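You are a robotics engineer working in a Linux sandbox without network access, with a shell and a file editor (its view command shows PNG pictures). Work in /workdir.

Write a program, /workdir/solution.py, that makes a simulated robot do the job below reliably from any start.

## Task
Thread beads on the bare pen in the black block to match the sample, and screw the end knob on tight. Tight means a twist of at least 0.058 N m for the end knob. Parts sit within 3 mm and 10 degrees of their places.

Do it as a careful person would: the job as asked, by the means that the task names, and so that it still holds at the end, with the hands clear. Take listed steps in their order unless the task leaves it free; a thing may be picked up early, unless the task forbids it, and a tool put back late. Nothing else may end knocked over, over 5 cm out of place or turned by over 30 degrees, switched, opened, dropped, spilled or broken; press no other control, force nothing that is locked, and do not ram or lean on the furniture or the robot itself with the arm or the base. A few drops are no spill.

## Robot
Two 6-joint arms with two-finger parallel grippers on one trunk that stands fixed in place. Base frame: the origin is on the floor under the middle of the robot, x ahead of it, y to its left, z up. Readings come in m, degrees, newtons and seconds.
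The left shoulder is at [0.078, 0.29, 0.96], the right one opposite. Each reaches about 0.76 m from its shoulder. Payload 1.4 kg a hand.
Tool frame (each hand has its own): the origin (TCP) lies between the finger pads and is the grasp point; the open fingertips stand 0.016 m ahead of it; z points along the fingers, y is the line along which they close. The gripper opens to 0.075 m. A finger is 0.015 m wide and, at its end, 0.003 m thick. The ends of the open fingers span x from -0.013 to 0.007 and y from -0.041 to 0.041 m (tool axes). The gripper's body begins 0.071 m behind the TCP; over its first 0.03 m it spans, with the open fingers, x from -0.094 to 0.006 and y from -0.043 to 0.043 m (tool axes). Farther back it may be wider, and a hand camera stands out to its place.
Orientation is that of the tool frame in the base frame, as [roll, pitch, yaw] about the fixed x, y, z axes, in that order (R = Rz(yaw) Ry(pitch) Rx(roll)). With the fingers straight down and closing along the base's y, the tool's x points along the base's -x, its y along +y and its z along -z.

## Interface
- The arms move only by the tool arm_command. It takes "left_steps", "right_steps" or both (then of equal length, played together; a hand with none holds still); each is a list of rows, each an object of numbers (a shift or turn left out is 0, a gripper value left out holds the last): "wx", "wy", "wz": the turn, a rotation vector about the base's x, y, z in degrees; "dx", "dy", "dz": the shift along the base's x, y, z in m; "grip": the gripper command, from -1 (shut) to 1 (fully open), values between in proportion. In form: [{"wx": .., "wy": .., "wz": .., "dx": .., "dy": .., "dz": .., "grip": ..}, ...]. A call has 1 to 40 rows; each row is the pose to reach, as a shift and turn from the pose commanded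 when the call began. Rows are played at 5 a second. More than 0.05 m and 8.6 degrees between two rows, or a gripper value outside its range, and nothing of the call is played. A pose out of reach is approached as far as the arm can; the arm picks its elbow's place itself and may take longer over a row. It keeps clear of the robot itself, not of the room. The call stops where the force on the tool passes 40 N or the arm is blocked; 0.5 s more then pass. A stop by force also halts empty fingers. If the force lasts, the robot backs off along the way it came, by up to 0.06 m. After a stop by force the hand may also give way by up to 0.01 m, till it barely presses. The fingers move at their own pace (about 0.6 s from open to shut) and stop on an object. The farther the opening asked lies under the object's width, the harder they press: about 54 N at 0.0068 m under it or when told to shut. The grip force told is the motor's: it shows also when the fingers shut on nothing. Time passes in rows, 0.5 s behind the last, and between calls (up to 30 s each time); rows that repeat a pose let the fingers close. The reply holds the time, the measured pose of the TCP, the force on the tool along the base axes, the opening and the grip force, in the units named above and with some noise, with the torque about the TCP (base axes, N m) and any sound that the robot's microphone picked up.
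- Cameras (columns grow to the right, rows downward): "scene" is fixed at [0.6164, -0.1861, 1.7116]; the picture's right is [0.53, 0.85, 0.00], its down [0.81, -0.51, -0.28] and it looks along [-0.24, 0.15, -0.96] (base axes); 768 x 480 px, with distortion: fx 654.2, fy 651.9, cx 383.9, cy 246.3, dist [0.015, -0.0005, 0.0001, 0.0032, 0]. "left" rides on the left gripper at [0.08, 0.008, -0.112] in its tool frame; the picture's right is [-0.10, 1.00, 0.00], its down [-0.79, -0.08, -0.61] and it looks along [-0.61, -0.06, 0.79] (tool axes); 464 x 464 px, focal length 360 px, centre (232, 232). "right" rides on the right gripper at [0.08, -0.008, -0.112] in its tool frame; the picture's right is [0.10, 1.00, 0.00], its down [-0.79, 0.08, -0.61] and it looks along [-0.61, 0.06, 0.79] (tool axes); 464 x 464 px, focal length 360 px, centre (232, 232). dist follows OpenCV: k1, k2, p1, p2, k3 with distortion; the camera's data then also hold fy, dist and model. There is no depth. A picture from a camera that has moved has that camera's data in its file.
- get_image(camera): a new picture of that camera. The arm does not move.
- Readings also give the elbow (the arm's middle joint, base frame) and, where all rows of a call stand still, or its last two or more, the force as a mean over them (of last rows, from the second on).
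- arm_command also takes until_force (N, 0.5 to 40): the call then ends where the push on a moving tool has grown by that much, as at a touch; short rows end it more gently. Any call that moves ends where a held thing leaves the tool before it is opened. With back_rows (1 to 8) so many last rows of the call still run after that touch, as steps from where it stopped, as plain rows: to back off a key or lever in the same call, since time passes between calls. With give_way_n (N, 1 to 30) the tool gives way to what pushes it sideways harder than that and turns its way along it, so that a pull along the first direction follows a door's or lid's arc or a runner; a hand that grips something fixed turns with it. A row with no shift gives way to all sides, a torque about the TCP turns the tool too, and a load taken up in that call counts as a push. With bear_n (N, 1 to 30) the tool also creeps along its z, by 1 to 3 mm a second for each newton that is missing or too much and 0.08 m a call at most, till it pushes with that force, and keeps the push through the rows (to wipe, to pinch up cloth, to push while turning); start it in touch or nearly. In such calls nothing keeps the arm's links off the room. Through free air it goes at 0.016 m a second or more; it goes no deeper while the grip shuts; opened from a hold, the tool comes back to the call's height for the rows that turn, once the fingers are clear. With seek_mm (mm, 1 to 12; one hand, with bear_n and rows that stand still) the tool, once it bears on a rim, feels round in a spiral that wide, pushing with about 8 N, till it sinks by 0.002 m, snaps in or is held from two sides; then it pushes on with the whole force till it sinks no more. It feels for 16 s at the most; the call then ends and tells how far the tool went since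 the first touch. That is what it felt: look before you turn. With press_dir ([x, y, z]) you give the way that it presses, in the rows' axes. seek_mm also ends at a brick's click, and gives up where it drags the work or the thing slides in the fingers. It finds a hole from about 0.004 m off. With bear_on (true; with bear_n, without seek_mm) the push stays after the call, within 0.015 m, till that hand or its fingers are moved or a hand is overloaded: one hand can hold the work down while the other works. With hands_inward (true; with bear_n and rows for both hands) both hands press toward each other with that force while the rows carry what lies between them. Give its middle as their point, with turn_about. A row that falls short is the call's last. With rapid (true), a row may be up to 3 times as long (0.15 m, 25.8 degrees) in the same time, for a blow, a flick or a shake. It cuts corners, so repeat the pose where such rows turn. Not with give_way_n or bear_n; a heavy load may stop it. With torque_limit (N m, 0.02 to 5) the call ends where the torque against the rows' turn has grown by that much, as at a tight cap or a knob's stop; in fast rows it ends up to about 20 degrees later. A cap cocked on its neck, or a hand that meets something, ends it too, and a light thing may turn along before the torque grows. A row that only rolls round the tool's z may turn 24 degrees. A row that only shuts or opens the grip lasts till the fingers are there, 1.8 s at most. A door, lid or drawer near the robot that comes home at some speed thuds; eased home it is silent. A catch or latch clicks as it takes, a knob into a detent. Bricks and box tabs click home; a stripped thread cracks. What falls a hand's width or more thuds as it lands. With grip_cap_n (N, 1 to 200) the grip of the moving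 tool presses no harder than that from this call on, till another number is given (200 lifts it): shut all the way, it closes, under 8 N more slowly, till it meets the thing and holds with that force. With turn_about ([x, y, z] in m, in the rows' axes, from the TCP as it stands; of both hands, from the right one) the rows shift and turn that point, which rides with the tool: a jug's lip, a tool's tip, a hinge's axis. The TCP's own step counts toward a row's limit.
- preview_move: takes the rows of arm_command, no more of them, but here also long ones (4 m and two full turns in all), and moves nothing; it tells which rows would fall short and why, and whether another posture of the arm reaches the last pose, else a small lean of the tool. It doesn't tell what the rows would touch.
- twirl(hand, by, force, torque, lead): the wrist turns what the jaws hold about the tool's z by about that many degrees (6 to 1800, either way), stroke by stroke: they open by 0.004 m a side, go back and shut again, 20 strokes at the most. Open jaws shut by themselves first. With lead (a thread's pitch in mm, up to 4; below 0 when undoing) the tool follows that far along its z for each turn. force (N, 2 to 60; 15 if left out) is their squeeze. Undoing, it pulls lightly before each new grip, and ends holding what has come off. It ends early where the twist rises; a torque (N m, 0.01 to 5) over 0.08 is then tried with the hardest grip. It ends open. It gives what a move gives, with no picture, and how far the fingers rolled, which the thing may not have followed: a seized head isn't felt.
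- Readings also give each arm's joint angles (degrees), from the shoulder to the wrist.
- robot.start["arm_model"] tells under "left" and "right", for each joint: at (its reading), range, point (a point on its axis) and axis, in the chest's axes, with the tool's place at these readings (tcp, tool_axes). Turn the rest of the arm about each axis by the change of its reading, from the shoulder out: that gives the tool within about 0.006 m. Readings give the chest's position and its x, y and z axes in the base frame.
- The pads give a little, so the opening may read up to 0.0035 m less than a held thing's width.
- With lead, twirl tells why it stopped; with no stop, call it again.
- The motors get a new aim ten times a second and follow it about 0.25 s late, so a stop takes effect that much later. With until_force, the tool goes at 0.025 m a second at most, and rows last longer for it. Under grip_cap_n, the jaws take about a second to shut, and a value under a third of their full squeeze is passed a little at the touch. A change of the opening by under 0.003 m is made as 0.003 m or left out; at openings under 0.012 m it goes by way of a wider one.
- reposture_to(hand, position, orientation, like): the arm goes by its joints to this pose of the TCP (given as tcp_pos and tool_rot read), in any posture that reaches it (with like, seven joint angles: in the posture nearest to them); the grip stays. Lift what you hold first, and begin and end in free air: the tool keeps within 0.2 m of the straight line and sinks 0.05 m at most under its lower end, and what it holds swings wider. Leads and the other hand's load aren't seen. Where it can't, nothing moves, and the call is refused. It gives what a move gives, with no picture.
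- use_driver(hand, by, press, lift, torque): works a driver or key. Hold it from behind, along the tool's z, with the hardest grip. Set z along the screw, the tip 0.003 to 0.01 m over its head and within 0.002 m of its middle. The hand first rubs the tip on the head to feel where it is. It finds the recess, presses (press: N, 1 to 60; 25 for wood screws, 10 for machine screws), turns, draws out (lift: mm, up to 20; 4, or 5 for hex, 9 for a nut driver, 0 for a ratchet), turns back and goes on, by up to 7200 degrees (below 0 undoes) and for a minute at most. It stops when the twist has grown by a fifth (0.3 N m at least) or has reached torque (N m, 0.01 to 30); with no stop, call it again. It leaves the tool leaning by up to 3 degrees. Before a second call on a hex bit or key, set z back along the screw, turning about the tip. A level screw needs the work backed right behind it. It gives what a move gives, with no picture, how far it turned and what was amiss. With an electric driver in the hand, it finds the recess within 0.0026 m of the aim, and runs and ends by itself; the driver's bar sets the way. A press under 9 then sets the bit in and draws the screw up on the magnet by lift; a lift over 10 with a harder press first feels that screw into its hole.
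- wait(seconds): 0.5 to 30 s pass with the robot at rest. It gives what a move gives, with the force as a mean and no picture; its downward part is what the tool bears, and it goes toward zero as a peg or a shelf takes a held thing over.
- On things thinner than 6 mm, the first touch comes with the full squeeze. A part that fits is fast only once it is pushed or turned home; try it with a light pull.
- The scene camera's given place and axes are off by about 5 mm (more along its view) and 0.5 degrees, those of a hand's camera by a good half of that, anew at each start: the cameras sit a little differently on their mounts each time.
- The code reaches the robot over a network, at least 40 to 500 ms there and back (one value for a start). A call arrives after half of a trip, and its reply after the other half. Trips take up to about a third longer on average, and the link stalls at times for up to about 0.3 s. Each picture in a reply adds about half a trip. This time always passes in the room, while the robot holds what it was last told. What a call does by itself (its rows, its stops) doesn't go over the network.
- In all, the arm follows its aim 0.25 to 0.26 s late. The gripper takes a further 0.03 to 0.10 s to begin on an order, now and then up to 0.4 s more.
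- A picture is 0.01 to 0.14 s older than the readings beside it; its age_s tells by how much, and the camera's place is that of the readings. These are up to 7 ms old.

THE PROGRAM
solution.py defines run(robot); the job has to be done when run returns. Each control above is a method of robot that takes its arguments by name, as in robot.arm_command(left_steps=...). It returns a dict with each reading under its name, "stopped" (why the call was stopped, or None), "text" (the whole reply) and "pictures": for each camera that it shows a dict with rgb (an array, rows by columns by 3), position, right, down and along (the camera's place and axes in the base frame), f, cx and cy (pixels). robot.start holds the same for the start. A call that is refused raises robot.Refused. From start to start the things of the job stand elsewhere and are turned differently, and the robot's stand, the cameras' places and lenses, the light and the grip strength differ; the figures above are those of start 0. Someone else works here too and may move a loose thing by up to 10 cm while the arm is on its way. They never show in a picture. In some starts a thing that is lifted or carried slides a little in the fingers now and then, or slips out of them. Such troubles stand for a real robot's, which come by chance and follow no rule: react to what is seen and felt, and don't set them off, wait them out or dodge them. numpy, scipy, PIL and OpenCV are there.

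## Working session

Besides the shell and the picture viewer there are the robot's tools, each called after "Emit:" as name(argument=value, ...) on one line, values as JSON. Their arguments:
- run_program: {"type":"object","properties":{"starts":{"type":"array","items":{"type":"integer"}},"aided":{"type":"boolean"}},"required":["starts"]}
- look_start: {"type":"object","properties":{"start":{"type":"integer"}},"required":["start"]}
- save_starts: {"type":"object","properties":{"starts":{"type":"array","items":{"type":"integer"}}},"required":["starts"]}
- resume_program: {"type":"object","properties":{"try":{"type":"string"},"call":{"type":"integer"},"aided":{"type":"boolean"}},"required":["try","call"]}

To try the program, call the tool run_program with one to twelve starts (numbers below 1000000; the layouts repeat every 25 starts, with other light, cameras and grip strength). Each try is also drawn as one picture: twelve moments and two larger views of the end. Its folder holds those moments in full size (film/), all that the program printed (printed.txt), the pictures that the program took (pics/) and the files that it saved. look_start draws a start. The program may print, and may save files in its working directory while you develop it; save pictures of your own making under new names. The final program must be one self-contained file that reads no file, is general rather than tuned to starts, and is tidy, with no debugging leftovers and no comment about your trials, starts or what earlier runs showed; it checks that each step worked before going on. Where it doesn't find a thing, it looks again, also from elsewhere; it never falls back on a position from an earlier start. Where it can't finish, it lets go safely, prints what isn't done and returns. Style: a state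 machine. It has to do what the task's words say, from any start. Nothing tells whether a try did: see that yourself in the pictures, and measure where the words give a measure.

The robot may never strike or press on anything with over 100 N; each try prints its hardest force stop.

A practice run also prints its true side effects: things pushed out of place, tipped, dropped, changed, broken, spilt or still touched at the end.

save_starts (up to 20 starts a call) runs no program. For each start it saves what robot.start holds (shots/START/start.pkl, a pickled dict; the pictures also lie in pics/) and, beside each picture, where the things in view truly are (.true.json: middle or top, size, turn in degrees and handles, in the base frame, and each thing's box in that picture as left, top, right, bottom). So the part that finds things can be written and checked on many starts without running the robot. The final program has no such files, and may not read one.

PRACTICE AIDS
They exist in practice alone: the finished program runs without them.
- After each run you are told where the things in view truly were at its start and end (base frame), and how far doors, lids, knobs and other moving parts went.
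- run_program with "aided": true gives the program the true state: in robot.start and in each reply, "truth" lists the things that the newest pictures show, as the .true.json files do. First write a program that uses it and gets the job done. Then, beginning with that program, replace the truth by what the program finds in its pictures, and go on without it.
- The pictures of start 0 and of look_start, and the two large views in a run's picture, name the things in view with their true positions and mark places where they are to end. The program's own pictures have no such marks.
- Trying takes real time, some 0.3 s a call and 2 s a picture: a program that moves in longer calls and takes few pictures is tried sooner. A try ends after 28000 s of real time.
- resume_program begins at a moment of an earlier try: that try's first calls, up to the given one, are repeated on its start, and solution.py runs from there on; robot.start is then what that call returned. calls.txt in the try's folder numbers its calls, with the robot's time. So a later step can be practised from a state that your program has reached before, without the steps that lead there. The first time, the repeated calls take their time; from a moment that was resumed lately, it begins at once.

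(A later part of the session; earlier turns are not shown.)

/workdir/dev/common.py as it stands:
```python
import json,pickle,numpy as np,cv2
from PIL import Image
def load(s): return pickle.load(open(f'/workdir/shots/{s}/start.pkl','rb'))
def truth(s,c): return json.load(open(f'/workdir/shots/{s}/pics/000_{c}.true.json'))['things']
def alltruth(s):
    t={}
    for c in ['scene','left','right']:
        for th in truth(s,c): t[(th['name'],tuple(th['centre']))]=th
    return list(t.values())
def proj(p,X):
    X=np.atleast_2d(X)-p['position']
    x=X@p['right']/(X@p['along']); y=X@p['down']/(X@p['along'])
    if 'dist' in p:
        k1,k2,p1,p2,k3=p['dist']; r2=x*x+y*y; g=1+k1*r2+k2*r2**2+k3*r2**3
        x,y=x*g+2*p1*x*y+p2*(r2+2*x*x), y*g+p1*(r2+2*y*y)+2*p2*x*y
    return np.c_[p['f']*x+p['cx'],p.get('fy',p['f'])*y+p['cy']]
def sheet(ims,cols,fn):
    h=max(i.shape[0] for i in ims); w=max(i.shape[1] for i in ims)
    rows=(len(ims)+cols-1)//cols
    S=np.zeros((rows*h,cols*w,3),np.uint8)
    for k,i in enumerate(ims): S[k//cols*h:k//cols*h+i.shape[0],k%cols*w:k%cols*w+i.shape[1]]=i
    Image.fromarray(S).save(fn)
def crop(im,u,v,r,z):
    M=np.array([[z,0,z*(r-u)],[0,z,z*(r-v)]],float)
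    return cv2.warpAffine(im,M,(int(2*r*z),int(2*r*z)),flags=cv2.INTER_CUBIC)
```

```bash
cd /workdir; ls -R runs/003_start0 | head -60; cut -c1-700 runs/003_start0/printed.txt | head -190; head runs/003_start0/calls.txt | cut -c1-300
```

```text
runs/003_start0:
calls.txt
film
film.png
log.pkl
pics
printed.txt
solution.py

runs/003_start0/film:
00_0s.png
01_6s.png
02_11s.png
03_16s.png
04_22s.png
05_27s.png
06_33s.png
07_38s.png
08_44s.png
09_49s.png
10_55s.png
11_57s.png

runs/003_start0/pics:
000_left.json
000_left.png
000_right.json
000_right.png
000_scene.json
000_scene.png
003_right.json
003_right.png
047_right.json
047_right.png
052_right.json
052_right.png
054_right.json
054_right.png
059_right.json
059_right.png
061_right.json
061_right.png
066_right.json
066_right.png
068_right.json
068_right.png
/workdir/runs/003_start0 ['.link', 'solution.py', 'printed.txt', 'pics'] ['Refused', 'start']
dict_keys(['stopped', 'text', 'clock', 'left_tcp_pos', 'left_tool_rot', 'left_contact_force', 'left_ft_torque', 'left_gripper_width', 'left_grasp_force', 'left_joint angles', 'left_elbow', 'right_tcp_pos', 'right_tool_rot', 'right_contact_force', 'right_ft_torque', 'right_gripper_width', 'right_grasp_force', 'right_joint angles', 'right_elbow', 'chest position', 'chest axes', 'truth', 'pictures', 'arm_model'])
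[{'name': 'gold spacer bead', 'centre': [0.407, 0.001, 0.744], 'size': [0.014, 0.014, 0.008], 'yaw': -122.0, 'tilt': 0, 'foot_top_z': [0.74, 0.748]}, {'name': 'purple round bead', 'centre': [0.354, 0.098, 0.747], 'size': [0.017, 0.017, 0.014], 'yaw': -84.0, 'tilt': 0, 'foot_top_z': [0.74, 0.754]}, {'name': 'white faceted bead', 'centre': [0.394, 0.229, 0.745], 'size': [0.018, 0.018, 0.01], 'yaw': 21.0, 'tilt': 0, 'foot_top_z': [0.74, 0.75]}, {'name': 'pink melon bead', 'centre': [0.329, -0.196, 0.748], 'size': [0.022, 0.022, 0.017], 'yaw': -31.0, 'tilt': 0, 'foot_top_z': [0.74, 0.757]}, {'name': 'teal round bead', 'centre': [0.395, 0.051, 0.747], 'size': [0.017, 0.017, 0.014], 'yaw': 113.0, 
##  arm_command real 0.4 [] None
[0.3 0.3 1. ] [0.2999, 0.2995, 0.9982] [179.4, -0.2, 180.0] [3.6, -2.4, 1.2] 2.2
##  arm_command real 0.3 [] None
[0.511 0.01  0.96 ] [0.3637, -0.0487, 0.9845] [179.6, 1.2, -180.0] [-6.0, -3.7, -3.3] 4.1
clock: 4.1
left_tcp_pos: [0.3, 0.3005, 0.9982]
left_tool_rot: [179.4, -0.2, 180.0]
left_contact_force: [2.8, -0.3, 1.2]
left_ft_torque: [0.04, 0.03, 0.04]
left_gripper_width: 0.075
left_grasp_force: 0.0
left_joint angles: [0.3, 2.8, 0.0, 97.6, 79.8, 90.6, 0.3]
left_elbow: [0.093, 0.3, 1.2241]
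right_tcp_pos: [0.3637, -0.0487, 0.9845]
right_tool_rot: [179.6, 1.2, -180.0]
right_contact_force: [-6.0, -3.7, -3.3]
right_ft_torque: [0.04, -0.04, -0.02]
right_gripper_width: 0.075
right_grasp_force: 0.1
right_joint angles: [36.0, 36.6, 0.0, 54.8, 87.4, 90.4, 36.0]
right_elbow: [0.2042, -0.1961, 1.1719]
right hand out of reach, approached as far as the arm can: row 7 (row 7: joint 4 at its end (1 is at the shoulder); short by 0.021 m and 0.0 degrees)
right joints allow a turn about the tool's z of: [80.0, -10.0]
chest position: [-0.0, -0.0001, 0.96]
chest axes: [[1.0, 0.0, 0.0], [0.0, 1.0, 0.0], [0.0, 0.0, 1.0]]
dict_keys(['stopped', 'text', 'clock', 'left_tcp_pos', 'left_tool_rot', 'left_contact_force', 'left_ft_torque', 'left_gripper_width', 'left_grasp_force', 'left_joint angles', 'left_elbow', 'right_tcp_pos', 'right_tool_rot', 'right_contact_force', 'right_ft_torque', 'right_gripper_width', 'right_grasp_force', 'right_joint angles', 'right_elbow', 'right hand out of reach, approached as far as the arm can', "right joints allow a turn about the tool's z of", 'chest position', 'chest axes', 'truth', 'pictures'])
## img get_image real 0.2 ['right'] None
taken
dict_keys(['stopped', 'text', 'taken', 'truth', 'pictures'])
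[{'name': 'gold spacer bead', 'centre': [0.407, 0.001, 0.744], 'size': [0.014, 0.014, 0.008], 'yaw': -122.0, 'tilt': 0, 'foot_top_z': [0.74, 0.748]}, {'name': 'purple round bead', 'centre': [0.354, 0.098, 0.747], 'size': [0.017, 0.017, 0.014], 'yaw': -84.0, 'tilt': 0, 'foot_top_z': [0.74, 0.754]}, {'name': 'white faceted bead', 'centre': [0.394, 0.229, 0.745], 'size': [0.018, 0.018, 0.01], 'yaw': 21.0, 'tilt': 0, 'foot_top_z': [0.74, 0.75]}, {'name': 'pink melon bead', 'centre': [0.329, -0.196, 0.748], 'size': [0.022, 0.022, 0.017], 'yaw': -31.0, 'tilt': 0, 'foot_top_z': [0.74, 0.757]}, {'name': 'teal round bead', 'centre': [0.395, 0.051, 0.747], 'size': [0.017, 0.017, 0.014], 'yaw': 113.0, 
## step arm_command real 0.1 [] None
[0.512 0.01  0.96 ] [0.3646, -0.0487, 0.9838] [179.7, 1.2, -180.0] [-6.4, -3.9, -2.5] 5.0
## step arm_command real 0.1 [] None
[0.513 0.01  0.96 ] [0.3648, -0.0494, 0.984] [179.7, 1.2, -180.0] [-4.5, -2.7, -2.5] 5.7
## step arm_command real 0.3 [] None
[0.514 0.01  0.96 ] [0.3657, -0.0492, 0.9836] [179.7, 1.2, -179.9] [-6.2, -4.0, -3.4] 6.5
## step arm_command real 0.1 [] None
[0.515 0.01  0.96 ] [0.3678, -0.0496, 0.9837] [179.7, 1.2, -180.0] [-5.0, -3.8, -3.0] 7.2
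## step arm_command real 0.1 [] None
[0.516 0.01  0.96 ] [0.3683, -0.0497, 0.9828] [179.7, 1.2, -180.0] [-8.2, -5.3, -4.4] 8.0
## step arm_command real 0.1 [] None
[0.517 0.01  0.96 ] [0.3685, -0.0502, 0.983] [179.7, 1.2, -180.0] [-3.4, -1.6, -2.6] 8.8
## step arm_command real 0.1 [] None
[0.516 0.01  0.96 ] [0.3681, -0.0501, 0.9833] [179.8, 1.1, -180.0] [-5.0, -2.8, -2.5] 9.5
## step arm_command real 0.1 [] None
[0.515 0.01  0.96 ] [0.3682, -0.0499, 0.9833] [179.7, 1.2, -180.0] [-0.3, 1.5, 0.3] 10.3
## step arm_command real 0.1 [] None
[0.514 0.01  0.96 ] [0.3682, -0.05, 0.9833] [179.7, 1.1, -180.0] [-0.3, 0.2, -0.2] 11.1
## step arm_command real 0.3 [] None
[0.513 0.01  0.96 ] [0.367, -0.05, 0.9823] [179.8, 1.0, -179.9] [5.6, 3.5, 3.6] 11.8
## step arm_command real 0.1 [] None
[0.512 0.01  0.96 ] [0.3666, -0.05, 0.9821] [179.9, 0.9, -179.9] [-3.5, -2.0, -0.9] 12.6
## step arm_command real 0.1 [] None
[0.511 0.01  0.96 ] [0.3658, -0.0508, 0.9808] [-179.9, 0.7, -179.9] [3.9, 2.0, 1.3] 13.3
## step arm_command real 0.1 [] None
[0.511 0.011 0.96 ] [0.3654, -0.0499, 0.9807] [-179.9, 0.6, -179.7] [5.0, 3.2, 2.1] 14.1
## step arm_command real 0.1 [] None
[0.511 0.012 0.96 ] [0.3653, -0.05, 0.9807] [-179.9, 0.6, -179.7] [-1.2, -1.1, -0.7] 14.8
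## step arm_command real 0.1 [] None
[0.511 0.013 0.96 ] [0.3654, -0.05, 0.9807] [-179.9, 0.6, -179.7] [-1.0, -0.7, 0.1] 15.6
## step arm_command real 0.1 [] None
[0.511 0.014 0.96 ] [0.3657, -0.0492, 0.9815] [180.0, 0.8, -179.7] [-5.8, -4.8, -3.7] 16.4
## step arm_command real 0.3 [] None
[0.511 0.015 0.96 ] [0.3657, -0.0489, 0.9816] [179.9, 0.9, -179.7] [-1.8, -2.0, -0.9] 17.1
## step arm_command real 0.1 [] None
[0.511 0.016 0.96 ] [0.3656, -0.0489, 0.9818] [179.9, 0.8, -179.7] [-4.6, -5.2, -2.7] 17.9
## step arm_command real 0.1 [] None
[0.511 0.015 0.96 ] [0.3657, -0.0488, 0.9819] [179.9, 0.9, -179.7] [-3.3, -3.7, -2.8] 18.7
## step arm_command real 0.2 [] None
[0.511 0.014 0.96 ] [0.3658, -0.0489, 0.9819] [179.9, 0.9, -179.7] [-2.7, -2.6, -1.6] 19.4
## step arm_command real 0.2 [] None
[0.511 0.013 0.96 ] [0.3658, -0.0489, 0.9818] [179.9, 0.9, -179.7] [-0.9, -1.0, -1.2] 20.2
## step arm_command real 0.1 [] None
[0.511 0.012 0.96 ] [0.3655, -0.0496, 0.981] [180.0, 0.8, -179.8] [6.3, 3.6, 3.5] 20.9
## step arm_command real 0.1 [] None
[0.511 0.011 0.96 ] [0.3656, -0.0499, 0.981] [-180.0, 0.7, -179.8] [1.9, -0.5, -0.4] 21.7
## step arm_command real 0.3 [] None
[0.511 0.01  0.96 ] [0.3658, -0.0502, 0.981] [-180.0, 0.7, -179.8] [2.6, 2.3, 1.2] 22.5
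## step arm_command real 0.1 [] None
[0.511 0.01  0.961] [0.3658, -0.0502, 0.9809] [-180.0, 0.7, -179.9] [2.9, 1.2, 1.6] 23.2
## step arm_command real 0.1 [] None
[0.511 0.01  0.962] [0.3658, -0.0503, 0.981] [-180.0, 0.7, -179.9] [3.5, 1.0, 0.7] 24.0
## step arm_command real 0.2 [] None
[0.511 0.01  0.963] [0.3656, -0.0503, 0.9811] [-180.0, 0.7, -179.8] [4.5, 3.6, 2.1] 24.8
## step arm_command real 0.2 [] None
[0.511 0.01  0.964] [0.3658, -0.051, 0.9814] [-180.0, 0.7, -179.9] [7.8, 7.0, 3.4] 25.7
## step arm_command real 0.1 [] None
[0.511 0.01  0.965] [0.3652, -0.0508, 0.9809] [-179.9, 0.6, -179.9] [4.9, 3.1, 1.5] 26.5
## step arm_command real 0.1 [] None
[0.511 0.01  0.966] [0.365, -0.0508, 0.9809] [-179.9, 0.5, -179.9] [0.4, 0.4, -0.9] 27.2
## step arm_command real 0.3 [] None
[0.511 0.01  0.965] [0.3657, -0.0512, 0.9807] [-179.9, 0.6, -179.9] [3.6, 3.2, 3.1] 28.0
## step arm_command real 0.1 [] None
[0.511 0.01  0.964] [0.3653, -0.0509, 0.981] [-179.9, 0.6, -179.9] [3.4, 3.0, 1.4] 28.8
## step arm_command real 0.1 [] None
[0.511 0.01  0.963] [0.3653, -0.0511, 0.9806] [-179.9, 0.5, -179.9] [4.4, 4.1, 2.0] 29.5
## step arm_command real 0.1 [] None
[0.511 0.01  0.962] [0.3652, -0.051, 0.9806] [-179.9, 0.5, -179.9] [3.2, 2.3, 1.0] 30.3
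## step arm_command real 0.1 [] None
[0.511 0.01  0.961] [0.3653, -0.0507, 0.9802] [-179.9, 0.6, -179.9] [3.7, 3.2, 2.5] 31.0
## step arm_command real 0.1 [] None
[0.511 0.01  0.96 ] [0.3655, -0.0508, 0.9792] [-179.9, 0.5, -179.9] [4.0, 3.2, 1.8] 31.8
##  arm_command real 0.2 [] None
[0.511 0.01  0.925] [0.3655, -0.0503, 0.9415] [-179.6, 0.1, -179.9] [4.1, 2.9, 1.7] 32.8
## img get_image real 0.4 ['right'] None
##  arm_command real 0.2 [] None
[0.511 0.01  0.96 ] [0.3645, -0.0513, 0.9769] [-179.8, 0.4, -179.9] [-6.7, -5.5, -4.4] 33.8
##  arm_command real 0.3 [] None
[0.395 0.051 0.96 ] [0.251, -0.0109, 0.9781] [-179.7, 0.1, -179.8] [4.4, 4.4, 2.6] 35.8
##  arm_command real 0.4 [] None
[0.395 0.051 0.8  ] [0.2512, -0.0085, 0.8264] [179.1, 1.0, -179.9] [0.6, 1.3, 2.3] 37.9
## img get_image real 0.3 ['right'] None
##  arm_command real 0.2 [] None
[0.395 0.051 0.775] [0.2509, -0.0074, 0.8016] [179.2, 0.9, -179.9] [0.7, 1.0, 2.0] 39.0
## img get_image real 0.2 ['right'] None
##  arm_command real 0.4 [] None
[0.395 0.051 0.96 ] [0.2496, -0.0116, 0.9754] [-179.7, 0.0, -179.8] [-1.0, -1.9, -2.1] 41.6
##  arm_command real 0.3 [] None
[ 0.351 -0.078  0.96 ] [0.2057, -0.1376, 0.9816] [-180.0, 0.5, -179.9] [2.1, 4.0, 3.6] 43.6
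##  arm_command real 0.5 [] None
[ 0.351 -0.078  0.8  ] [0.2071, -0.1366, 0.8246] [179.5, 1.1, 180.0] [-0.8, 0.3, 2.8] 45.7
## img get_image real 0.2 ['right'] None
##  arm_command real 0.2 [] None
[ 0.351 -0.078  0.775] [0.2068, -0.1363, 0.8002] [179.5, 1.1, 180.0] [-0.5, -0.9, 3.1] 46.8
## img get_image real 0.2 ['right'] None
##  arm_command real 0.4 [] None
[ 0.351 -0.078  0.96 ] [0.2042, -0.1399, 0.9782] [-179.6, 0.0, -179.7] [-0.6, -1.1, -3.0] 49.4
##  arm_command real 0.5 [] None
[ 0.329 -0.196  0.96 ] [0.1873, -0.2567, 0.9813] [-179.8, 1.3, -180.0] [2.0, 3.9, 2.4] 51.4
##  arm_command real 0.3 [] None
[ 0.329 -0.196  0.8  ] [0.1825, -0.2584, 0.9203] [-179.7, 1.1, -179.9] [2.4, 0.0, 2.3] 52.7
## img get_image real 0.2 ['right'] None
##  arm_command real 0.1 [] None
[ 0.329 -0.196  0.775] [0.1823, -0.2586, 0.9201] [-179.7, 1.0, 180.0] [-0.5, 1.2, 2.3] 53.6
## img get_image real 0.2 ['right'] None
##  arm_command real 0.3 [] None
[ 0.329 -0.196  0.96 ] [0.1834, -0.2586, 1.0158] [-179.7, 0.9, 180.0] [-0.9, -0.2, -1.7] 55.4
## w wait real 0.4 [] None
clock: 57.0
left_tcp_pos: [0.2989, 0.3012, 0.9983]
left_tool_rot: [179.4, -0.2, -179.9]
left_contact_force: [2.0, 0.1, 0.1]
left_mean force: [1.84, -0.43, 0.53]
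left_ft_torque: [-0.02, 0.03, 0.02]
left_gripper_width: 0.075
left_grasp_force: 0.0
left_joint angles: [0.1, 2.6, 0.0, 97.8, 79.8, 90.6, 0.2]
left_elbow: [0.0921, 0.2999, 1.2241]
right_tcp_pos: [0.1835, -0.2586, 1.0159]
right_tool_rot: [-179.7, 0.9, 180.0]
right_contact_force: [-3.0, -0.1, -2.5]
right_mean force: [-1.8, 0.47, -2.48]
right_ft_torque: [-0.09, -0.05, -0.06]
right_gripper_width: 0.075
right_grasp_force: 0.1
right_joint angles: [14.4, -21.8, 0.0, 113.7, 87.2, 90.5, 14.3]
right_elbow: [-0.0149, -0.319, 1.2051]
chest position: [-0.0, -0.0001, 0.96]
chest axes: [[1.0, 0.0, 0.0], [0.0, 1.0, 0.0], [0.0, 0.0, 1.0]]
## p preview_move real 0.1 [] None
right hand would fall short: row 1 (row 1: joint 4 at its end (1 is at the shoulder); short by 0.297 m and 0.0 degrees; no clear posture reaches the last pose from here) dict_keys(['stopped', 'text', 'right hand would fall short', 'truth', 'pictures'])
1 2.2 s arm_command
2 4.1 s arm_command
3 4.2 s get_image
4 5.0 s arm_command
5 5.7 s arm_command
6 6.5 s arm_command
7 7.2 s arm_command
8 8.0 s arm_command
9 8.8 s arm_command
10 9.5 s arm_command
```

```bash
cd /workdir; cat > dev/kin.py <<'EOF'
import numpy as np
from scipy.spatial.transform import Rotation as Ro
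class Kin:
    def __init__(s,m,chest=(0,0,0.96)):
        idx=[0,1,3,4,5,6]
        s.q0=np.radians(np.array(m['at'])[idx]); s.rng=np.radians(np.array(m['range'])[idx])
        s.p=np.array(m['point'])[idx]+chest; a=np.array(m['axis'])[idx]; s.a=a/np.linalg.norm(a,axis=1)[:,None]
        s.tcp=np.array(m['tcp'])+chest; s.R0=Ro.from_matrix(np.array(m['tool_axes']).T).as_matrix()
    def fk(s,q,jac=False):
        R=np.eye(3); t=np.zeros(3); A=[];P=[]
        for i in range(6):
            A.append(R@s.a[i]); P.append(R@s.p[i]+t)
            Ri=Ro.from_rotvec(s.a[i]*(q[i]-s.q0[i])).as_matrix()
            t=R@(s.p[i]-Ri@s.p[i])+t; R=R@Ri
        p=R@s.tcp+t; Rt=R@s.R0
        if not jac: return p,Rt
        A=np.array(A);P=np.array(P)
        return p,Rt,np.vstack([np.cross(A,p-P).T,A.T])
    def ik(s,p,R,q=None,it=60):
        q=s.q0.copy() if q is None else q.copy()
        for _ in range(it):
            pp,RR,J=s.fk(q,True)
            e=np.r_[p-pp,0.2*Ro.from_matrix(R@RR.T).as_rotvec()]
            if np.linalg.norm(e)<1e-5: break
            J=J*np.array([1,1,1,.2,.2,.2])[:,None]
            dq=np.linalg.solve(J.T@J+1e-5*np.eye(6),J.T@e)
            dq*=min(1,0.3/np.abs(dq).max())
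            q=np.clip(q+dq,s.rng[:,0],s.rng[:,1])
        return q,np.linalg.norm(e)
def tool(az,tilt):
    return Ro.from_euler('ZY',[az,180-tilt],degrees=True).as_matrix()
EOF
python3 -c "
import sys; sys.path.insert(0,'dev')
from common import *; from kin import *
d=load(0); K=Kin(d['arm_model']['left'])
print(np.round(tool(0,30),2))
L=pickle.load(open('runs/003_start0/log.pkl','rb'))
KR=Kin(d['arm_model']['right'])
for tag,fn,k,r in L[::6]:
    if 'right_tcp_pos' in r:
        p,R=KR.fk(np.radians(np.array(r['right_joint angles'])[[0,1,3,4,5,6]])); print(np.round((p-r['right_tcp_pos'])*1000,1),np.round(Ro.from_matrix(R).as_euler('xyz',degrees=True),1),r['right_tool_rot'])
for z in (0.905,0.75):
 print('z',z)
 for r in (0.25,0.3,0.38,0.43,0.48,0.53,0.58,0.65,0.72):
  o=[]
  for tilt in (0,10,20,30,45,60,75,90):
    ok=[]
    q=K.q0
    for az in range(0,125,5):
        q,e=K.ik(np.array([0.06+r,0.3,z]),tool(az,tilt),q,40)
        if e<1e-4: ok.append(az)
    o.append('%d:%s'%(tilt,(min(ok),max(ok)) if ok else '-'))
  print(r,*o)
ims=[np.array(Image.open(f'runs/003_start0/pics/{n}_right.png'))[...,:3] for n in ['003','047','052','054','059','061']]
sheet(ims,3,'dev/a.png')
"

```

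```text
[[-0.87  0.    0.5 ]
 [ 0.    1.    0.  ]
 [-0.5   0.   -0.87]]
[-0.2 -0.6 -0.2] [-179.8    0.3 -179.8] [-179.8, 0.4, -179.8]
[-0.   0.  -0.2] [179.6   1.2 180. ] [179.7, 1.2, -180.0]
[ 0.3 -0.   0.4] [ 179.7    1.  -179.9] [179.8, 1.0, -179.9]
[-0.3  0.4  0.3] [ 179.9    0.8 -179.7] [180.0, 0.8, -179.7]
[0.2 0.2 0.2] [ 179.9    0.8 -179.8] [180.0, 0.8, -179.8]
[ 0.1 -0.  -0.1] [-180.     0.6 -179.9] [-180.0, 0.7, -179.9]
[ 0.2 -0.4 -0.5] [-179.8    0.5 -179.9] [-179.9, 0.5, -179.9]
[ 0.3 -0.1 -0.2] [-1.797e+02  1.000e-01 -1.798e+02] [-179.7, 0.1, -179.8]
[-0.2 -0.1 -0.4] [-180.     0.4 -179.9] [-180.0, 0.5, -179.9]
[-0.2  0.  -0. ] [-179.8    1.3  180. ] [-179.8, 1.3, -180.0]
[0.1 0.  0. ] [-179.7    1.  -179.9] [-179.7, 0.9, 180.0]
z 0.905
0.25 0:(0, 120) 10:(0, 120) 20:(0, 110) 30:(0, 105) 45:(0, 90) 60:(0, 75) 75:(30, 60) 90:-
0.3 0:(0, 120) 10:(0, 120) 20:(0, 110) 30:(0, 105) 45:(0, 90) 60:(0, 80) 75:(15, 65) 90:-
0.38 0:(0, 120) 10:(0, 115) 20:(0, 110) 30:(0, 105) 45:(0, 95) 60:(0, 85) 75:(0, 70) 90:(50, 60)
0.43 0:(0, 120) 10:(0, 115) 20:(0, 110) 30:(0, 105) 45:(0, 90) 60:(0, 85) 75:(0, 75) 90:(30, 65)
0.48 0:(75, 120) 10:(0, 115) 20:(0, 95) 30:(0, 90) 45:(0, 85) 60:(0, 80) 75:(0, 75) 90:(0, 65)
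0.53 0:- 10:- 20:(0, 40) 30:(0, 65) 45:(0, 75) 60:(0, 75) 75:(0, 75) 90:(0, 65)
0.58 0:- 10:- 20:- 30:(0, 20) 45:(0, 55) 60:(0, 65) 75:(0, 70) 90:(0, 70)
0.65 0:- 10:- 20:- 30:- 45:(0, 10) 60:(0, 45) 75:(0, 55) 90:(0, 65)
0.72 0:- 10:- 20:- 30:- 45:- 60:- 75:(0, 30) 90:(0, 40)
z 0.75
0.25 0:(0, 120) 10:(0, 120) 20:(0, 110) 30:(0, 105) 45:(0, 90) 60:(30, 75) 75:(40, 60) 90:-
0.3 0:(0, 120) 10:(0, 120) 20:(0, 110) 30:(0, 105) 45:(0, 90) 60:(20, 80) 75:(45, 65) 90:-
0.38 0:(0, 120) 10:(0, 115) 20:(0, 110) 30:(0, 105) 45:(0, 95) 60:(0, 85) 75:(35, 70) 90:-
0.43 0:(0, 120) 10:(0, 115) 20:(0, 110) 30:(0, 105) 45:(0, 95) 60:(0, 85) 75:(25, 75) 90:-
0.48 0:(0, 120) 10:(0, 115) 20:(0, 110) 30:(0, 105) 45:(0, 100) 60:(0, 90) 75:(0, 75) 90:(60, 65)
0.53 0:(90, 120) 10:(0, 115) 20:(0, 95) 30:(0, 90) 45:(0, 85) 60:(0, 80) 75:(0, 75) 90:(40, 65)
0.58 0:- 10:- 20:- 30:(0, 55) 45:(0, 65) 60:(0, 70) 75:(0, 70) 90:(10, 70)
0.65 0:- 10:- 20:- 30:- 45:(0, 35) 60:(0, 50) 75:(0, 55) 90:(0, 55)
0.72 0:- 10:- 20:- 30:- 45:- 60:- 75:(0, 30) 90:(0, 30)
```

View /workdir/runs/003_start0/film.png

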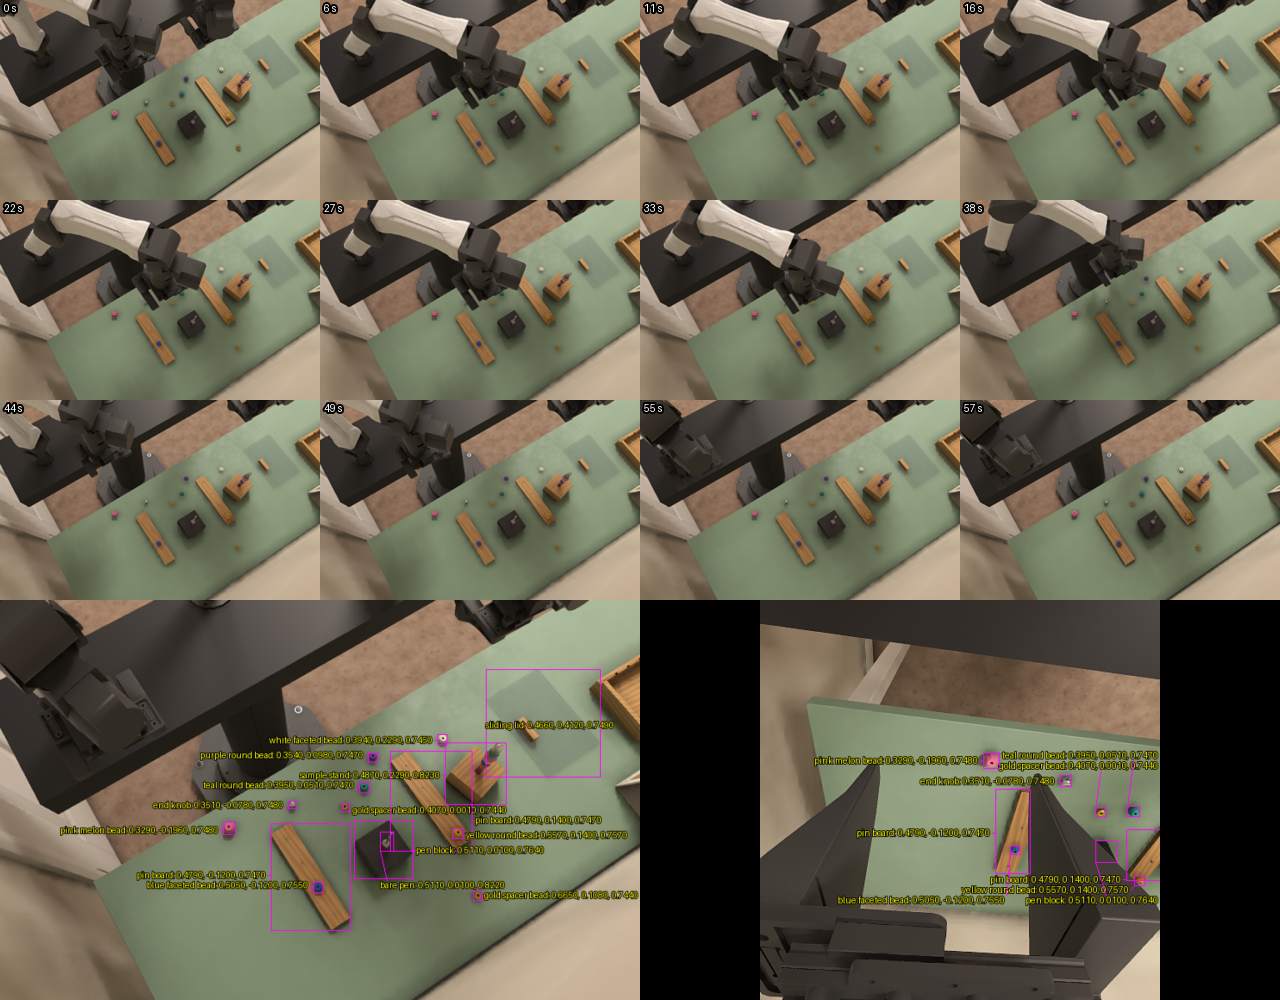

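```bash
cd /workdir; cat > dev/lib.py <<'EOF'
import numpy as np, pickle, time
from scipy.spatial.transform import Rotation as Ro
from kin import *
IDX=[0,1,3,4,5,6]
def rot(r): return Ro.from_euler('xyz',r,degrees=True).as_matrix()
def rv(R): return Ro.from_matrix(R).as_rotvec()
def ex(v): return Ro.from_rotvec(v).as_matrix()
class Rig:
    def __init__(s,robot,model=None):
        s.r=robot; s.LOG=[]; S=robot.start; s.last=S
        model=model or S['arm_model']
        s.K={h:Kin(model[h]) for h in('left','right')}
        s.cmd={h:(np.array(S[h+'_tcp_pos']),rot(S[h+'_tool_rot'])) for h in s.K}
        s.LOG.append(('start','start',{},S,dict(s.cmd)))
        s.T={}
        s.tr(S)
    def tr(s,r):
        s.truth=r.get('truth',[])
        for t in s.truth: s.T[t['name']]=np.array(t['centre'])
    def call(s,tag,fn,**k):
        r=getattr(s.r,fn)(**k)
        if 'left_tcp_pos' in r: s.last=r
        s.tr(r)
        s.LOG.append((tag,fn,k,r,dict(s.cmd)))
        ex_=[l for l in r['text'].split('\n') if not l.startswith(('left_','right_','chest','clock','taken'))]
        if ex_ or r.get('stopped'): print('   !!',len(s.LOG)-1,tag,r.get('stopped'),ex_)
        return r
    def pose(s,h): return np.array(s.last[h+'_tcp_pos']),rot(s.last[h+'_tool_rot'])
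    def q(s,h): return np.radians(np.array(s.last[h+'_joint angles'])[IDX])
    def az(s,h,p): return np.degrees(np.arctan2(p[1]-(0.3 if h=='left' else -0.3),p[0]-0.06))
    def play(s,h,poses,tag='',grip=None,quiet=False,**k):
        for i in range(0,len(poses),40):
            p0,R0=s.cmd[h]; rows=[]
            for p,R in poses[i:i+40]:
                d=p-p0; w=np.degrees(rv(R@R0.T))
                row=dict(dx=d[0],dy=d[1],dz=d[2],wx=w[0],wy=w[1],wz=w[2])
                if grip is not None: row['grip']=grip
                rows.append({a:float(b) for a,b in row.items()})
            s.cmd[h]=poses[i:i+40][-1]
            r=s.call(tag,'arm_command',**{h+'_steps':rows},**k)
            if r['stopped']: s.cmd[h]=s.pose(h); break
        if not quiet: s.show(h,tag)
        return r
    def show(s,h,tag=''):
        r=s.last; p,R=s.pose(h)
        print('%3d %-8s %s t=%.1f p=%s e=%s er=%s F=%s T=%s w=%.4f g=%.1f'%(len(s.LOG)-1,tag,h[0],r['clock'],np.round(p*1e3,1),np.round((p-s.cmd[h][0])*1e3,1),np.round(np.degrees(rv(R@s.cmd[h][1].T)),1),r[h+'_contact_force'],r[h+'_ft_torque'],r[h+'_gripper_width'],r[h+'_grasp_force']))
    def line(s,h,p,R=None,tag='',v=0.025,w=6,hold=0,**k):
        p0,R0=s.cmd[h]; R=R0 if R is None else R; p=np.array(p,float)
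        a=rv(R@R0.T); n=int(max(1,np.ceil(np.linalg.norm(p-p0)/v),np.ceil(np.degrees(np.linalg.norm(a))/w)))
        return s.play(h,[(p0+(p-p0)*i/n,ex(a*i/n)@R0) for i in range(1,n+1)]+[(p,R)]*hold,tag,**k)
    def rel(s,h,d,tag='',**k): return s.line(h,s.cmd[h][0]+np.array(d),None,tag,**k)
    def joint(s,h,p,R,tag='',**k):
        K=s.K[h]; q0,_=K.ik(*s.cmd[h],s.q(h)); q1,e=K.ik(np.array(p,float),R,q0,200)
        if e>1e-3: print('IK FAIL',tag,e)
        n=1
        while True:
            P=[K.fk(q0+(q1-q0)*i/n) for i in range(n+1)]
            if all(np.linalg.norm(a[0]-b[0])<0.03 and np.linalg.norm(rv(a[1]@b[1].T))<np.radians(6) for a,b in zip(P,P[1:])): break
            n+=1
        return s.play(h,P[1:],tag,**k)
    def img(s,c,tag=''):
        r=s.call(tag,'get_image',camera=c); s.LOG[-1]=s.LOG[-1]+(s.last,); return r['pictures'][c]
    def save(s): pickle.dump(s.LOG,open('log.pkl','wb'))
EOF
cat > solution.py <<'EOF'
import sys; sys.path.insert(0,'/workdir/dev')
from lib import *
def run(robot):
    G=Rig(robot)
    try: go(G)
    finally: G.save()
def go(G):
    pen=G.T['bare pen'].copy(); pen[2]=0.898
    G.joint('left',[0.3,0.3,1.0],tool(0,10),'park')
    az=G.az('right',pen); R=tool(az,35); u=np.array([np.cos(np.radians(az)),np.sin(np.radians(az)),0])
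    G.joint('right',pen+[0,0,0.06]-0.06*u,R,'pre'); G.img('right')
    G.line('right',pen+[0,0,0.03],R,'over'); G.img('right'); G.img('scene')
    azl=G.az('left',pen); ul=np.array([np.cos(np.radians(azl)),np.sin(np.radians(azl)),0])
    G.joint('left',pen+[0,0,0.09]-0.17*ul,tool(azl,30),'obs'); G.img('left')
    G.joint('left',pen+[0,0,0.06]-0.10*ul,tool(azl-15,30),'obs'); G.img('left')
    G.line('right',pen+[0,0,0.03],R,'shut',grip=-0.6,hold=4); G.img('right'); G.img('left')
    G.line('right',pen+[0,0,0.03],R,'shut',grip=-1,hold=4); G.img('right'); G.img('left'); G.img('scene')
    G.joint('left',pen+[0,0,0.13]-0.2*ul,tool(azl-15,50),'obs'); G.img('left')
    G.line('right',pen+[0,0,0.03],R,'open',grip=1,hold=4); G.img('left')
    G.joint('left',[0.3,0.3,1.0],tool(0,10),'park')
    G.line('right',pen+[0,0,-0.01]+0.02*u,R,'close'); G.img('right')
    G.line('right',pen+[0,0,0.06],R,'up')
    for n in ['teal round bead','end knob','pink melon bead']:
        b=G.T[n]; R=tool(G.az('right',b),30)
        G.joint('right',[b[0],b[1],0.96],R); G.line('right',[b[0],b[1],0.81]);G.img('right')
        G.line('right',[b[0],b[1],0.78]);G.img('right'); G.img('scene'); G.line('right',[b[0],b[1],0.96])
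EOF
```

```text
(no output)
```

Emit:
run_program(starts=[0], aided=true)

```text
start 0: the program ran to its end; ended at 43 s after 46 calls; force stops 0; side effects: none; picture: runs/004_start0/film.png
truly, at the start (base frame, m): gold spacer bead middle [0.407, 0.001, 0.744], turned -122.0 degrees; purple round bead middle [0.354, 0.098, 0.747], turned -84.0 degrees; white faceted bead middle [0.394, 0.229, 0.745], turned 21.0 degrees; pink melon bead middle [0.329, -0.196, 0.748], turned -31.0 degrees; teal round bead middle [0.395, 0.051, 0.747], turned 113.0 degrees; gold spacer bead middle [0.665, 0.108, 0.744], turned -4.0 degrees; end knob middle [0.351, -0.078, 0.748], turned -58.0 degrees; sample stand middle [0.487, 0.229, 0.823], turned -76.0 degrees; pin board middle [0.479, 0.14, 0.747], turned -90.0 degrees; bare pen middle [0.511, 0.01, 0.822], turned -90.0 degrees; pin board middle [0.479, -0.12, 0.747], turned -90.0 degrees; pen block middle [0.511, 0.01, 0.764], turned -90.0 degrees; blue faceted bead middle [0.505, -0.12, 0.755], turned -90.0 degrees; yellow round bead middle [0.557, 0.14, 0.757], turned -90.0 degrees; sliding lid middle [0.466, 0.412, 0.749], turned 0.0 degrees
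truly, at the end (base frame, m): gold spacer bead middle [0.407, 0.001, 0.744], turned -122.0 degrees; purple round bead middle [0.354, 0.098, 0.747], turned -84.0 degrees; white faceted bead middle [0.394, 0.229, 0.745], turned 21.0 degrees; pink melon bead middle [0.329, -0.196, 0.748], turned -31.0 degrees; teal round bead middle [0.356, -0.037, 0.747], turned 121.0 degrees; gold spacer bead middle [0.665, 0.108, 0.744], turned -4.0 degrees; end knob middle [0.351, -0.078, 0.748], turned -58.0 degrees; pin board middle [0.479, -0.12, 0.747], turned -90.0 degrees; blue faceted bead middle [0.505, -0.12, 0.755], turned -90.0 degrees; sample stand middle [0.487, 0.229, 0.823], turned -76.0 degrees; bare pen middle [0.511, 0.01, 0.822], turned -90.0 degrees; sliding lid middle [0.466, 0.412, 0.749], turned 0.0 degrees; pen block middle [0.511, 0.01, 0.764], turned -90.0 degrees; pin board middle [0.479, 0.14, 0.747], turned -90.0 degrees; yellow round bead middle [0.557, 0.14, 0.757], turned -90.0 degrees
1, 5.0, 3.0] T=[0.0, 0.01, 0.01] w=0.0750 g=0.0
   !! 27  None ["right joints allow a turn about the tool's z of: [120.0, -120.0]"]
 27          r t=26.0 p=[397.9  52.9 817.3] e=[2.9 1.9 7.3] er=[ 0.6 -0.6 -0.3] F=[0.7, 0.1, 2.7] T=[-0.07, 0.07, 0.03] w=0.0750 g=0.0
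   !! 29  None ["right joints allow a turn about the tool's z of: [120.0, -120.0]"]
 29          r t=27.1 p=[398.5  53.8 786.9] e=[3.5 2.8 6.9] er=[ 0.6 -0.6 -0.3] F=[0.1, 0.2, 1.3] T=[-0.11, 0.11, 0.01] w=0.0750 g=0.1
   !! 32  None ["right joints allow a turn about the tool's z of: [120.0, -120.0]"]
 32          r t=29.4 p=[395.4  48.8 947. ] e=[  0.4  -2.2 -13. ] er=[-0.9  0.8 -0.2] F=[-1.9, -2.8, -3.8] T=[0.07, -0.07, 0.0] w=0.0750 g=0.0
   !! 33  None ["right joints allow a turn about the tool's z of: [120.0, -120.0]"]
 33          r t=31.0 p=[350.5 -76.  959.1] e=[-0.5  2.  -0.9] er=[-0.6  0.7  0.3] F=[3.5, 3.7, 1.8] T=[-0.06, 0.07, -0.03] w=0.0750 g=0.0
   !! 34  None ["right joints allow a turn about the tool's z of: [120.0, -120.0]"]
 34          r t=32.8 p=[352.7 -76.1 815.2] e=[1.7 1.9 5.2] er=[ 0.2 -0.4 -0.1] F=[4.0, 3.0, 0.7] T=[-0.08, 0.09, 0.05] w=0.0750 g=0.2
   !! 36  None ["right joints allow a turn about the tool's z of: [120.0, -120.0]"]
 36          r t=33.9 p=[352.7 -75.8 785.1] e=[1.7 2.2 5.1] er=[ 0.2 -0.4 -0.1] F=[0.1, 0.4, 3.0] T=[-0.07, 0.06, 0.02] w=0.0750 g=0.0
   !! 39  None ["right joints allow a turn about the tool's z of: [120.0, -120.0]"]
 39          r t=36.2 p=[348.4 -79.8 953.9] e=[-2.6 -1.8 -6.1] er=[-0.6  0.6  0.1] F=[-2.9, -2.1, -4.8] T=[0.06, -0.09, 0.03] w=0.0750 g=0.0
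   !! 40  None ["right joints allow a turn about the tool's z of: [120.0, -120.0]"]
 40          r t=37.8 p=[ 333.1 -192.7  962.8] e=[4.1 3.3 2.8] er=[ 0.  -0.5  0.5] F=[3.4, 4.5, 2.8] T=[-0.05, -0.03, -0.07] w=0.0750 g=0.0
   !! 41  None ["right joints allow a turn about the tool's z of: [120.0, -120.0]"]
 41          r t=39.5 p=[ 332.  -195.5  813.3] e=[3.  0.5 3.3] er=[-0.  -0.4 -0.1] F=[-0.3, 2.7, 3.4] T=[-0.03, 0.12, -0.08] w=0.0750 g=0.0
   !! 43  None ["right joints allow a turn about the tool's z of: [120.0, -120.0]"]
 43          r t=40.6 p=[ 332.3 -195.6  782.6] e=[3.3 0.4 2.6] er=[-0.  -0.4 -0. ] F=[-0.2, 0.9, 4.2] T=[-0.06, 0.13, -0.06] w=0.0750 g=0.0
   !! 46  None ["right joints allow a turn about the tool's z of: [120.0, -120.0]"]
 46          r t=42.9 p=[ 327.4 -197.8  954.8] e=[-1.6 -1.8 -5.2] er=[-0.5  0.7 -0. ] F=[-1.7, -1.2, -4.0] T=[0.02, -0.09, -0.01] w=0.0750 g=0.1
```

```bash
cd /workdir; sed -i "s/('left_','right_','chest','clock','taken')/('left_','right_','chest','clock','taken','left joints allow','right joints allow')/" dev/lib.py; grep -v '!!' runs/004_start0/printed.txt; cat >> dev/common.py <<'EOF'
def log(run):
    import glob
    return pickle.load(open(glob.glob(f'/workdir/runs/{run}*/log.pkl')[0],'rb'))
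def pics(L,cam=None):
    return [(i,c,p) for i,e in enumerate(L) if i>0 for c,p in e[3].get('pictures',{}).items() if cam is None or c in cam]
def lab(im,t):
    im=im.copy(); cv2.putText(im,str(t),(2,14),0,.5,(255,255,0)); return im
EOF
python3 -c "
import sys; sys.path.insert(0,'dev')
from common import *
L=log('004'); P=pics(L,['left','right'])
sheet([lab(p['rgb'],f'{i}{c}') for i,c,p in P[:9]],3,'dev/a.png')
sheet([lab(p['rgb'],f'{i}{c}') for i,c,p in P[9:]],3,'dev/b.png')
"
```

```text
  1 park     l t=1.8 p=[300.  299.1 999. ] e=[ 0.  -0.9 -1. ] er=[0.2 0.3 0.1] F=[3.7, -1.5, 2.8] T=[0.01, 0.08, 0.05] w=0.0750 g=0.1
  2 pre      r t=4.1 p=[457.2 -25.1 957.4] e=[-4.4 -1.1 -0.6] er=[-0.4  0.6 -0.1] F=[-2.6, -0.8, 0.9] T=[-0.01, 0.12, -0.06] w=0.0750 g=0.1
  4 over     r t=5.4 p=[510.4  11.9 931.8] e=[-0.6  1.9  3.8] er=[ 0.3 -0.4 -0.1] F=[-9.5, -6.0, -2.4] T=[0.03, -0.09, -0.03] w=0.0750 g=0.0
  7 obs      l t=7.9 p=[366.7 102.4 985.2] e=[-1.3  0.5 -2.8] er=[0.2 0.5 0.1] F=[-5.0, 3.8, -3.6] T=[-0.02, 0.0, 0.03] w=0.0750 g=0.1
  9 obs      l t=9.2 p=[422.1  64.9 957.3] e=[-4.8  0.8 -0.7] er=[0.6 0.2 0.4] F=[-5.4, 1.4, -1.0] T=[0.03, 0.0, 0.08] w=0.0750 g=0.1
 11 shut     r t=11.2 p=[511.2  10.8 931. ] e=[0.2 0.8 3. ] er=[ 0.2 -0.5 -0.2] F=[-4.1, -2.8, -1.1] T=[0.03, -0.01, -0.02] w=0.0146 g=0.1
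 14 shut     r t=13.2 p=[510.9  10.8 930.8] e=[-0.1  0.8  2.8] er=[ 0.2 -0.3 -0.2] F=[-4.3, -1.8, -0.5] T=[0.01, -0.05, -0.04] w=0.0000 g=41.6
 18 obs      l t=15.0 p=[ 344.4  118.9 1029.7] e=[1.6 0.7 1.7] er=[0.5 0.  0. ] F=[2.3, -2.1, 2.0] T=[0.01, 0.03, 0.0] w=0.0750 g=0.1
 20 open     r t=17.6 p=[510.7  11.1 931. ] e=[-0.3  1.1  3. ] er=[ 0.2 -0.3 -0.1] F=[1.3, 0.1, 0.7] T=[-0.02, 0.02, -0.04] w=0.0750 g=0.1
 22 park     l t=20.5 p=[298.9 297.7 998.8] e=[-1.1 -2.3 -1.2] er=[-0.2 -0.1 -0.7] F=[-3.2, -1.2, -4.1] T=[-0.04, -0.05, -0.02] w=0.0750 g=0.0
 23 close    r t=21.5 p=[522.9  19.9 888.8] e=[-4.6 -1.4  0.8] er=[-0.4  0.4 -0.2] F=[-10.4, -8.1, -2.1] T=[0.0, 0.07, 0.03] w=0.0750 g=0.1
 25 up       r t=22.7 p=[510.4   9.8 947.5] e=[ -0.6  -0.2 -10.5] er=[-0.6  0.7 -0.2] F=[-2.5, -2.1, -4.0] T=[0.07, -0.1, -0.01] w=0.0750 g=0.0
 26          r t=24.3 p=[398.4  51.  954.7] e=[ 3.4  0.  -5.3] er=[-0.1  0.1 -0.3] F=[6.1, 5.0, 3.0] T=[0.0, 0.01, 0.01] w=0.0750 g=0.0
 27          r t=26.0 p=[397.9  52.9 817.3] e=[2.9 1.9 7.3] er=[ 0.6 -0.6 -0.3] F=[0.7, 0.1, 2.7] T=[-0.07, 0.07, 0.03] w=0.0750 g=0.0
 29          r t=27.1 p=[398.5  53.8 786.9] e=[3.5 2.8 6.9] er=[ 0.6 -0.6 -0.3] F=[0.1, 0.2, 1.3] T=[-0.11, 0.11, 0.01] w=0.0750 g=0.1
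 32          r t=29.4 p=[395.4  48.8 947. ] e=[  0.4  -2.2 -13. ] er=[-0.9  0.8 -0.2] F=[-1.9, -2.8, -3.8] T=[0.07, -0.07, 0.0] w=0.0750 g=0.0
 33          r t=31.0 p=[350.5 -76.  959.1] e=[-0.5  2.  -0.9] er=[-0.6  0.7  0.3] F=[3.5, 3.7, 1.8] T=[-0.06, 0.07, -0.03] w=0.0750 g=0.0
 34          r t=32.8 p=[352.7 -76.1 815.2] e=[1.7 1.9 5.2] er=[ 0.2 -0.4 -0.1] F=[4.0, 3.0, 0.7] T=[-0.08, 0.09, 0.05] w=0.0750 g=0.2
 36          r t=33.9 p=[352.7 -75.8 785.1] e=[1.7 2.2 5.1] er=[ 0.2 -0.4 -0.1] F=[0.1, 0.4, 3.0] T=[-0.07, 0.06, 0.02] w=0.0750 g=0.0
 39          r t=36.2 p=[348.4 -79.8 953.9] e=[-2.6 -1.8 -6.1] er=[-0.6  0.6  0.1] F=[-2.9, -2.1, -4.8] T=[0.06, -0.09, 0.03] w=0.0750 g=0.0
 40          r t=37.8 p=[ 333.1 -192.7  962.8] e=[4.1 3.3 2.8] er=[ 0.  -0.5  0.5] F=[3.4, 4.5, 2.8] T=[-0.05, -0.03, -0.07] w=0.0750 g=0.0
 41          r t=39.5 p=[ 332.  -195.5  813.3] e=[3.  0.5 3.3] er=[-0.  -0.4 -0.1] F=[-0.3, 2.7, 3.4] T=[-0.03, 0.12, -0.08] w=0.0750 g=0.0
 43          r t=40.6 p=[ 332.3 -195.6  782.6] e=[3.3 0.4 2.6] er=[-0.  -0.4 -0. ] F=[-0.2, 0.9, 4.2] T=[-0.06, 0.13, -0.06] w=0.0750 g=0.0
 46          r t=42.9 p=[ 327.4 -197.8  954.8] e=[-1.6 -1.8 -5.2] er=[-0.5  0.7 -0. ] F=[-1.7, -1.2, -4.0] T=[0.02, -0.09, -0.01] w=0.0750 g=0.1
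```

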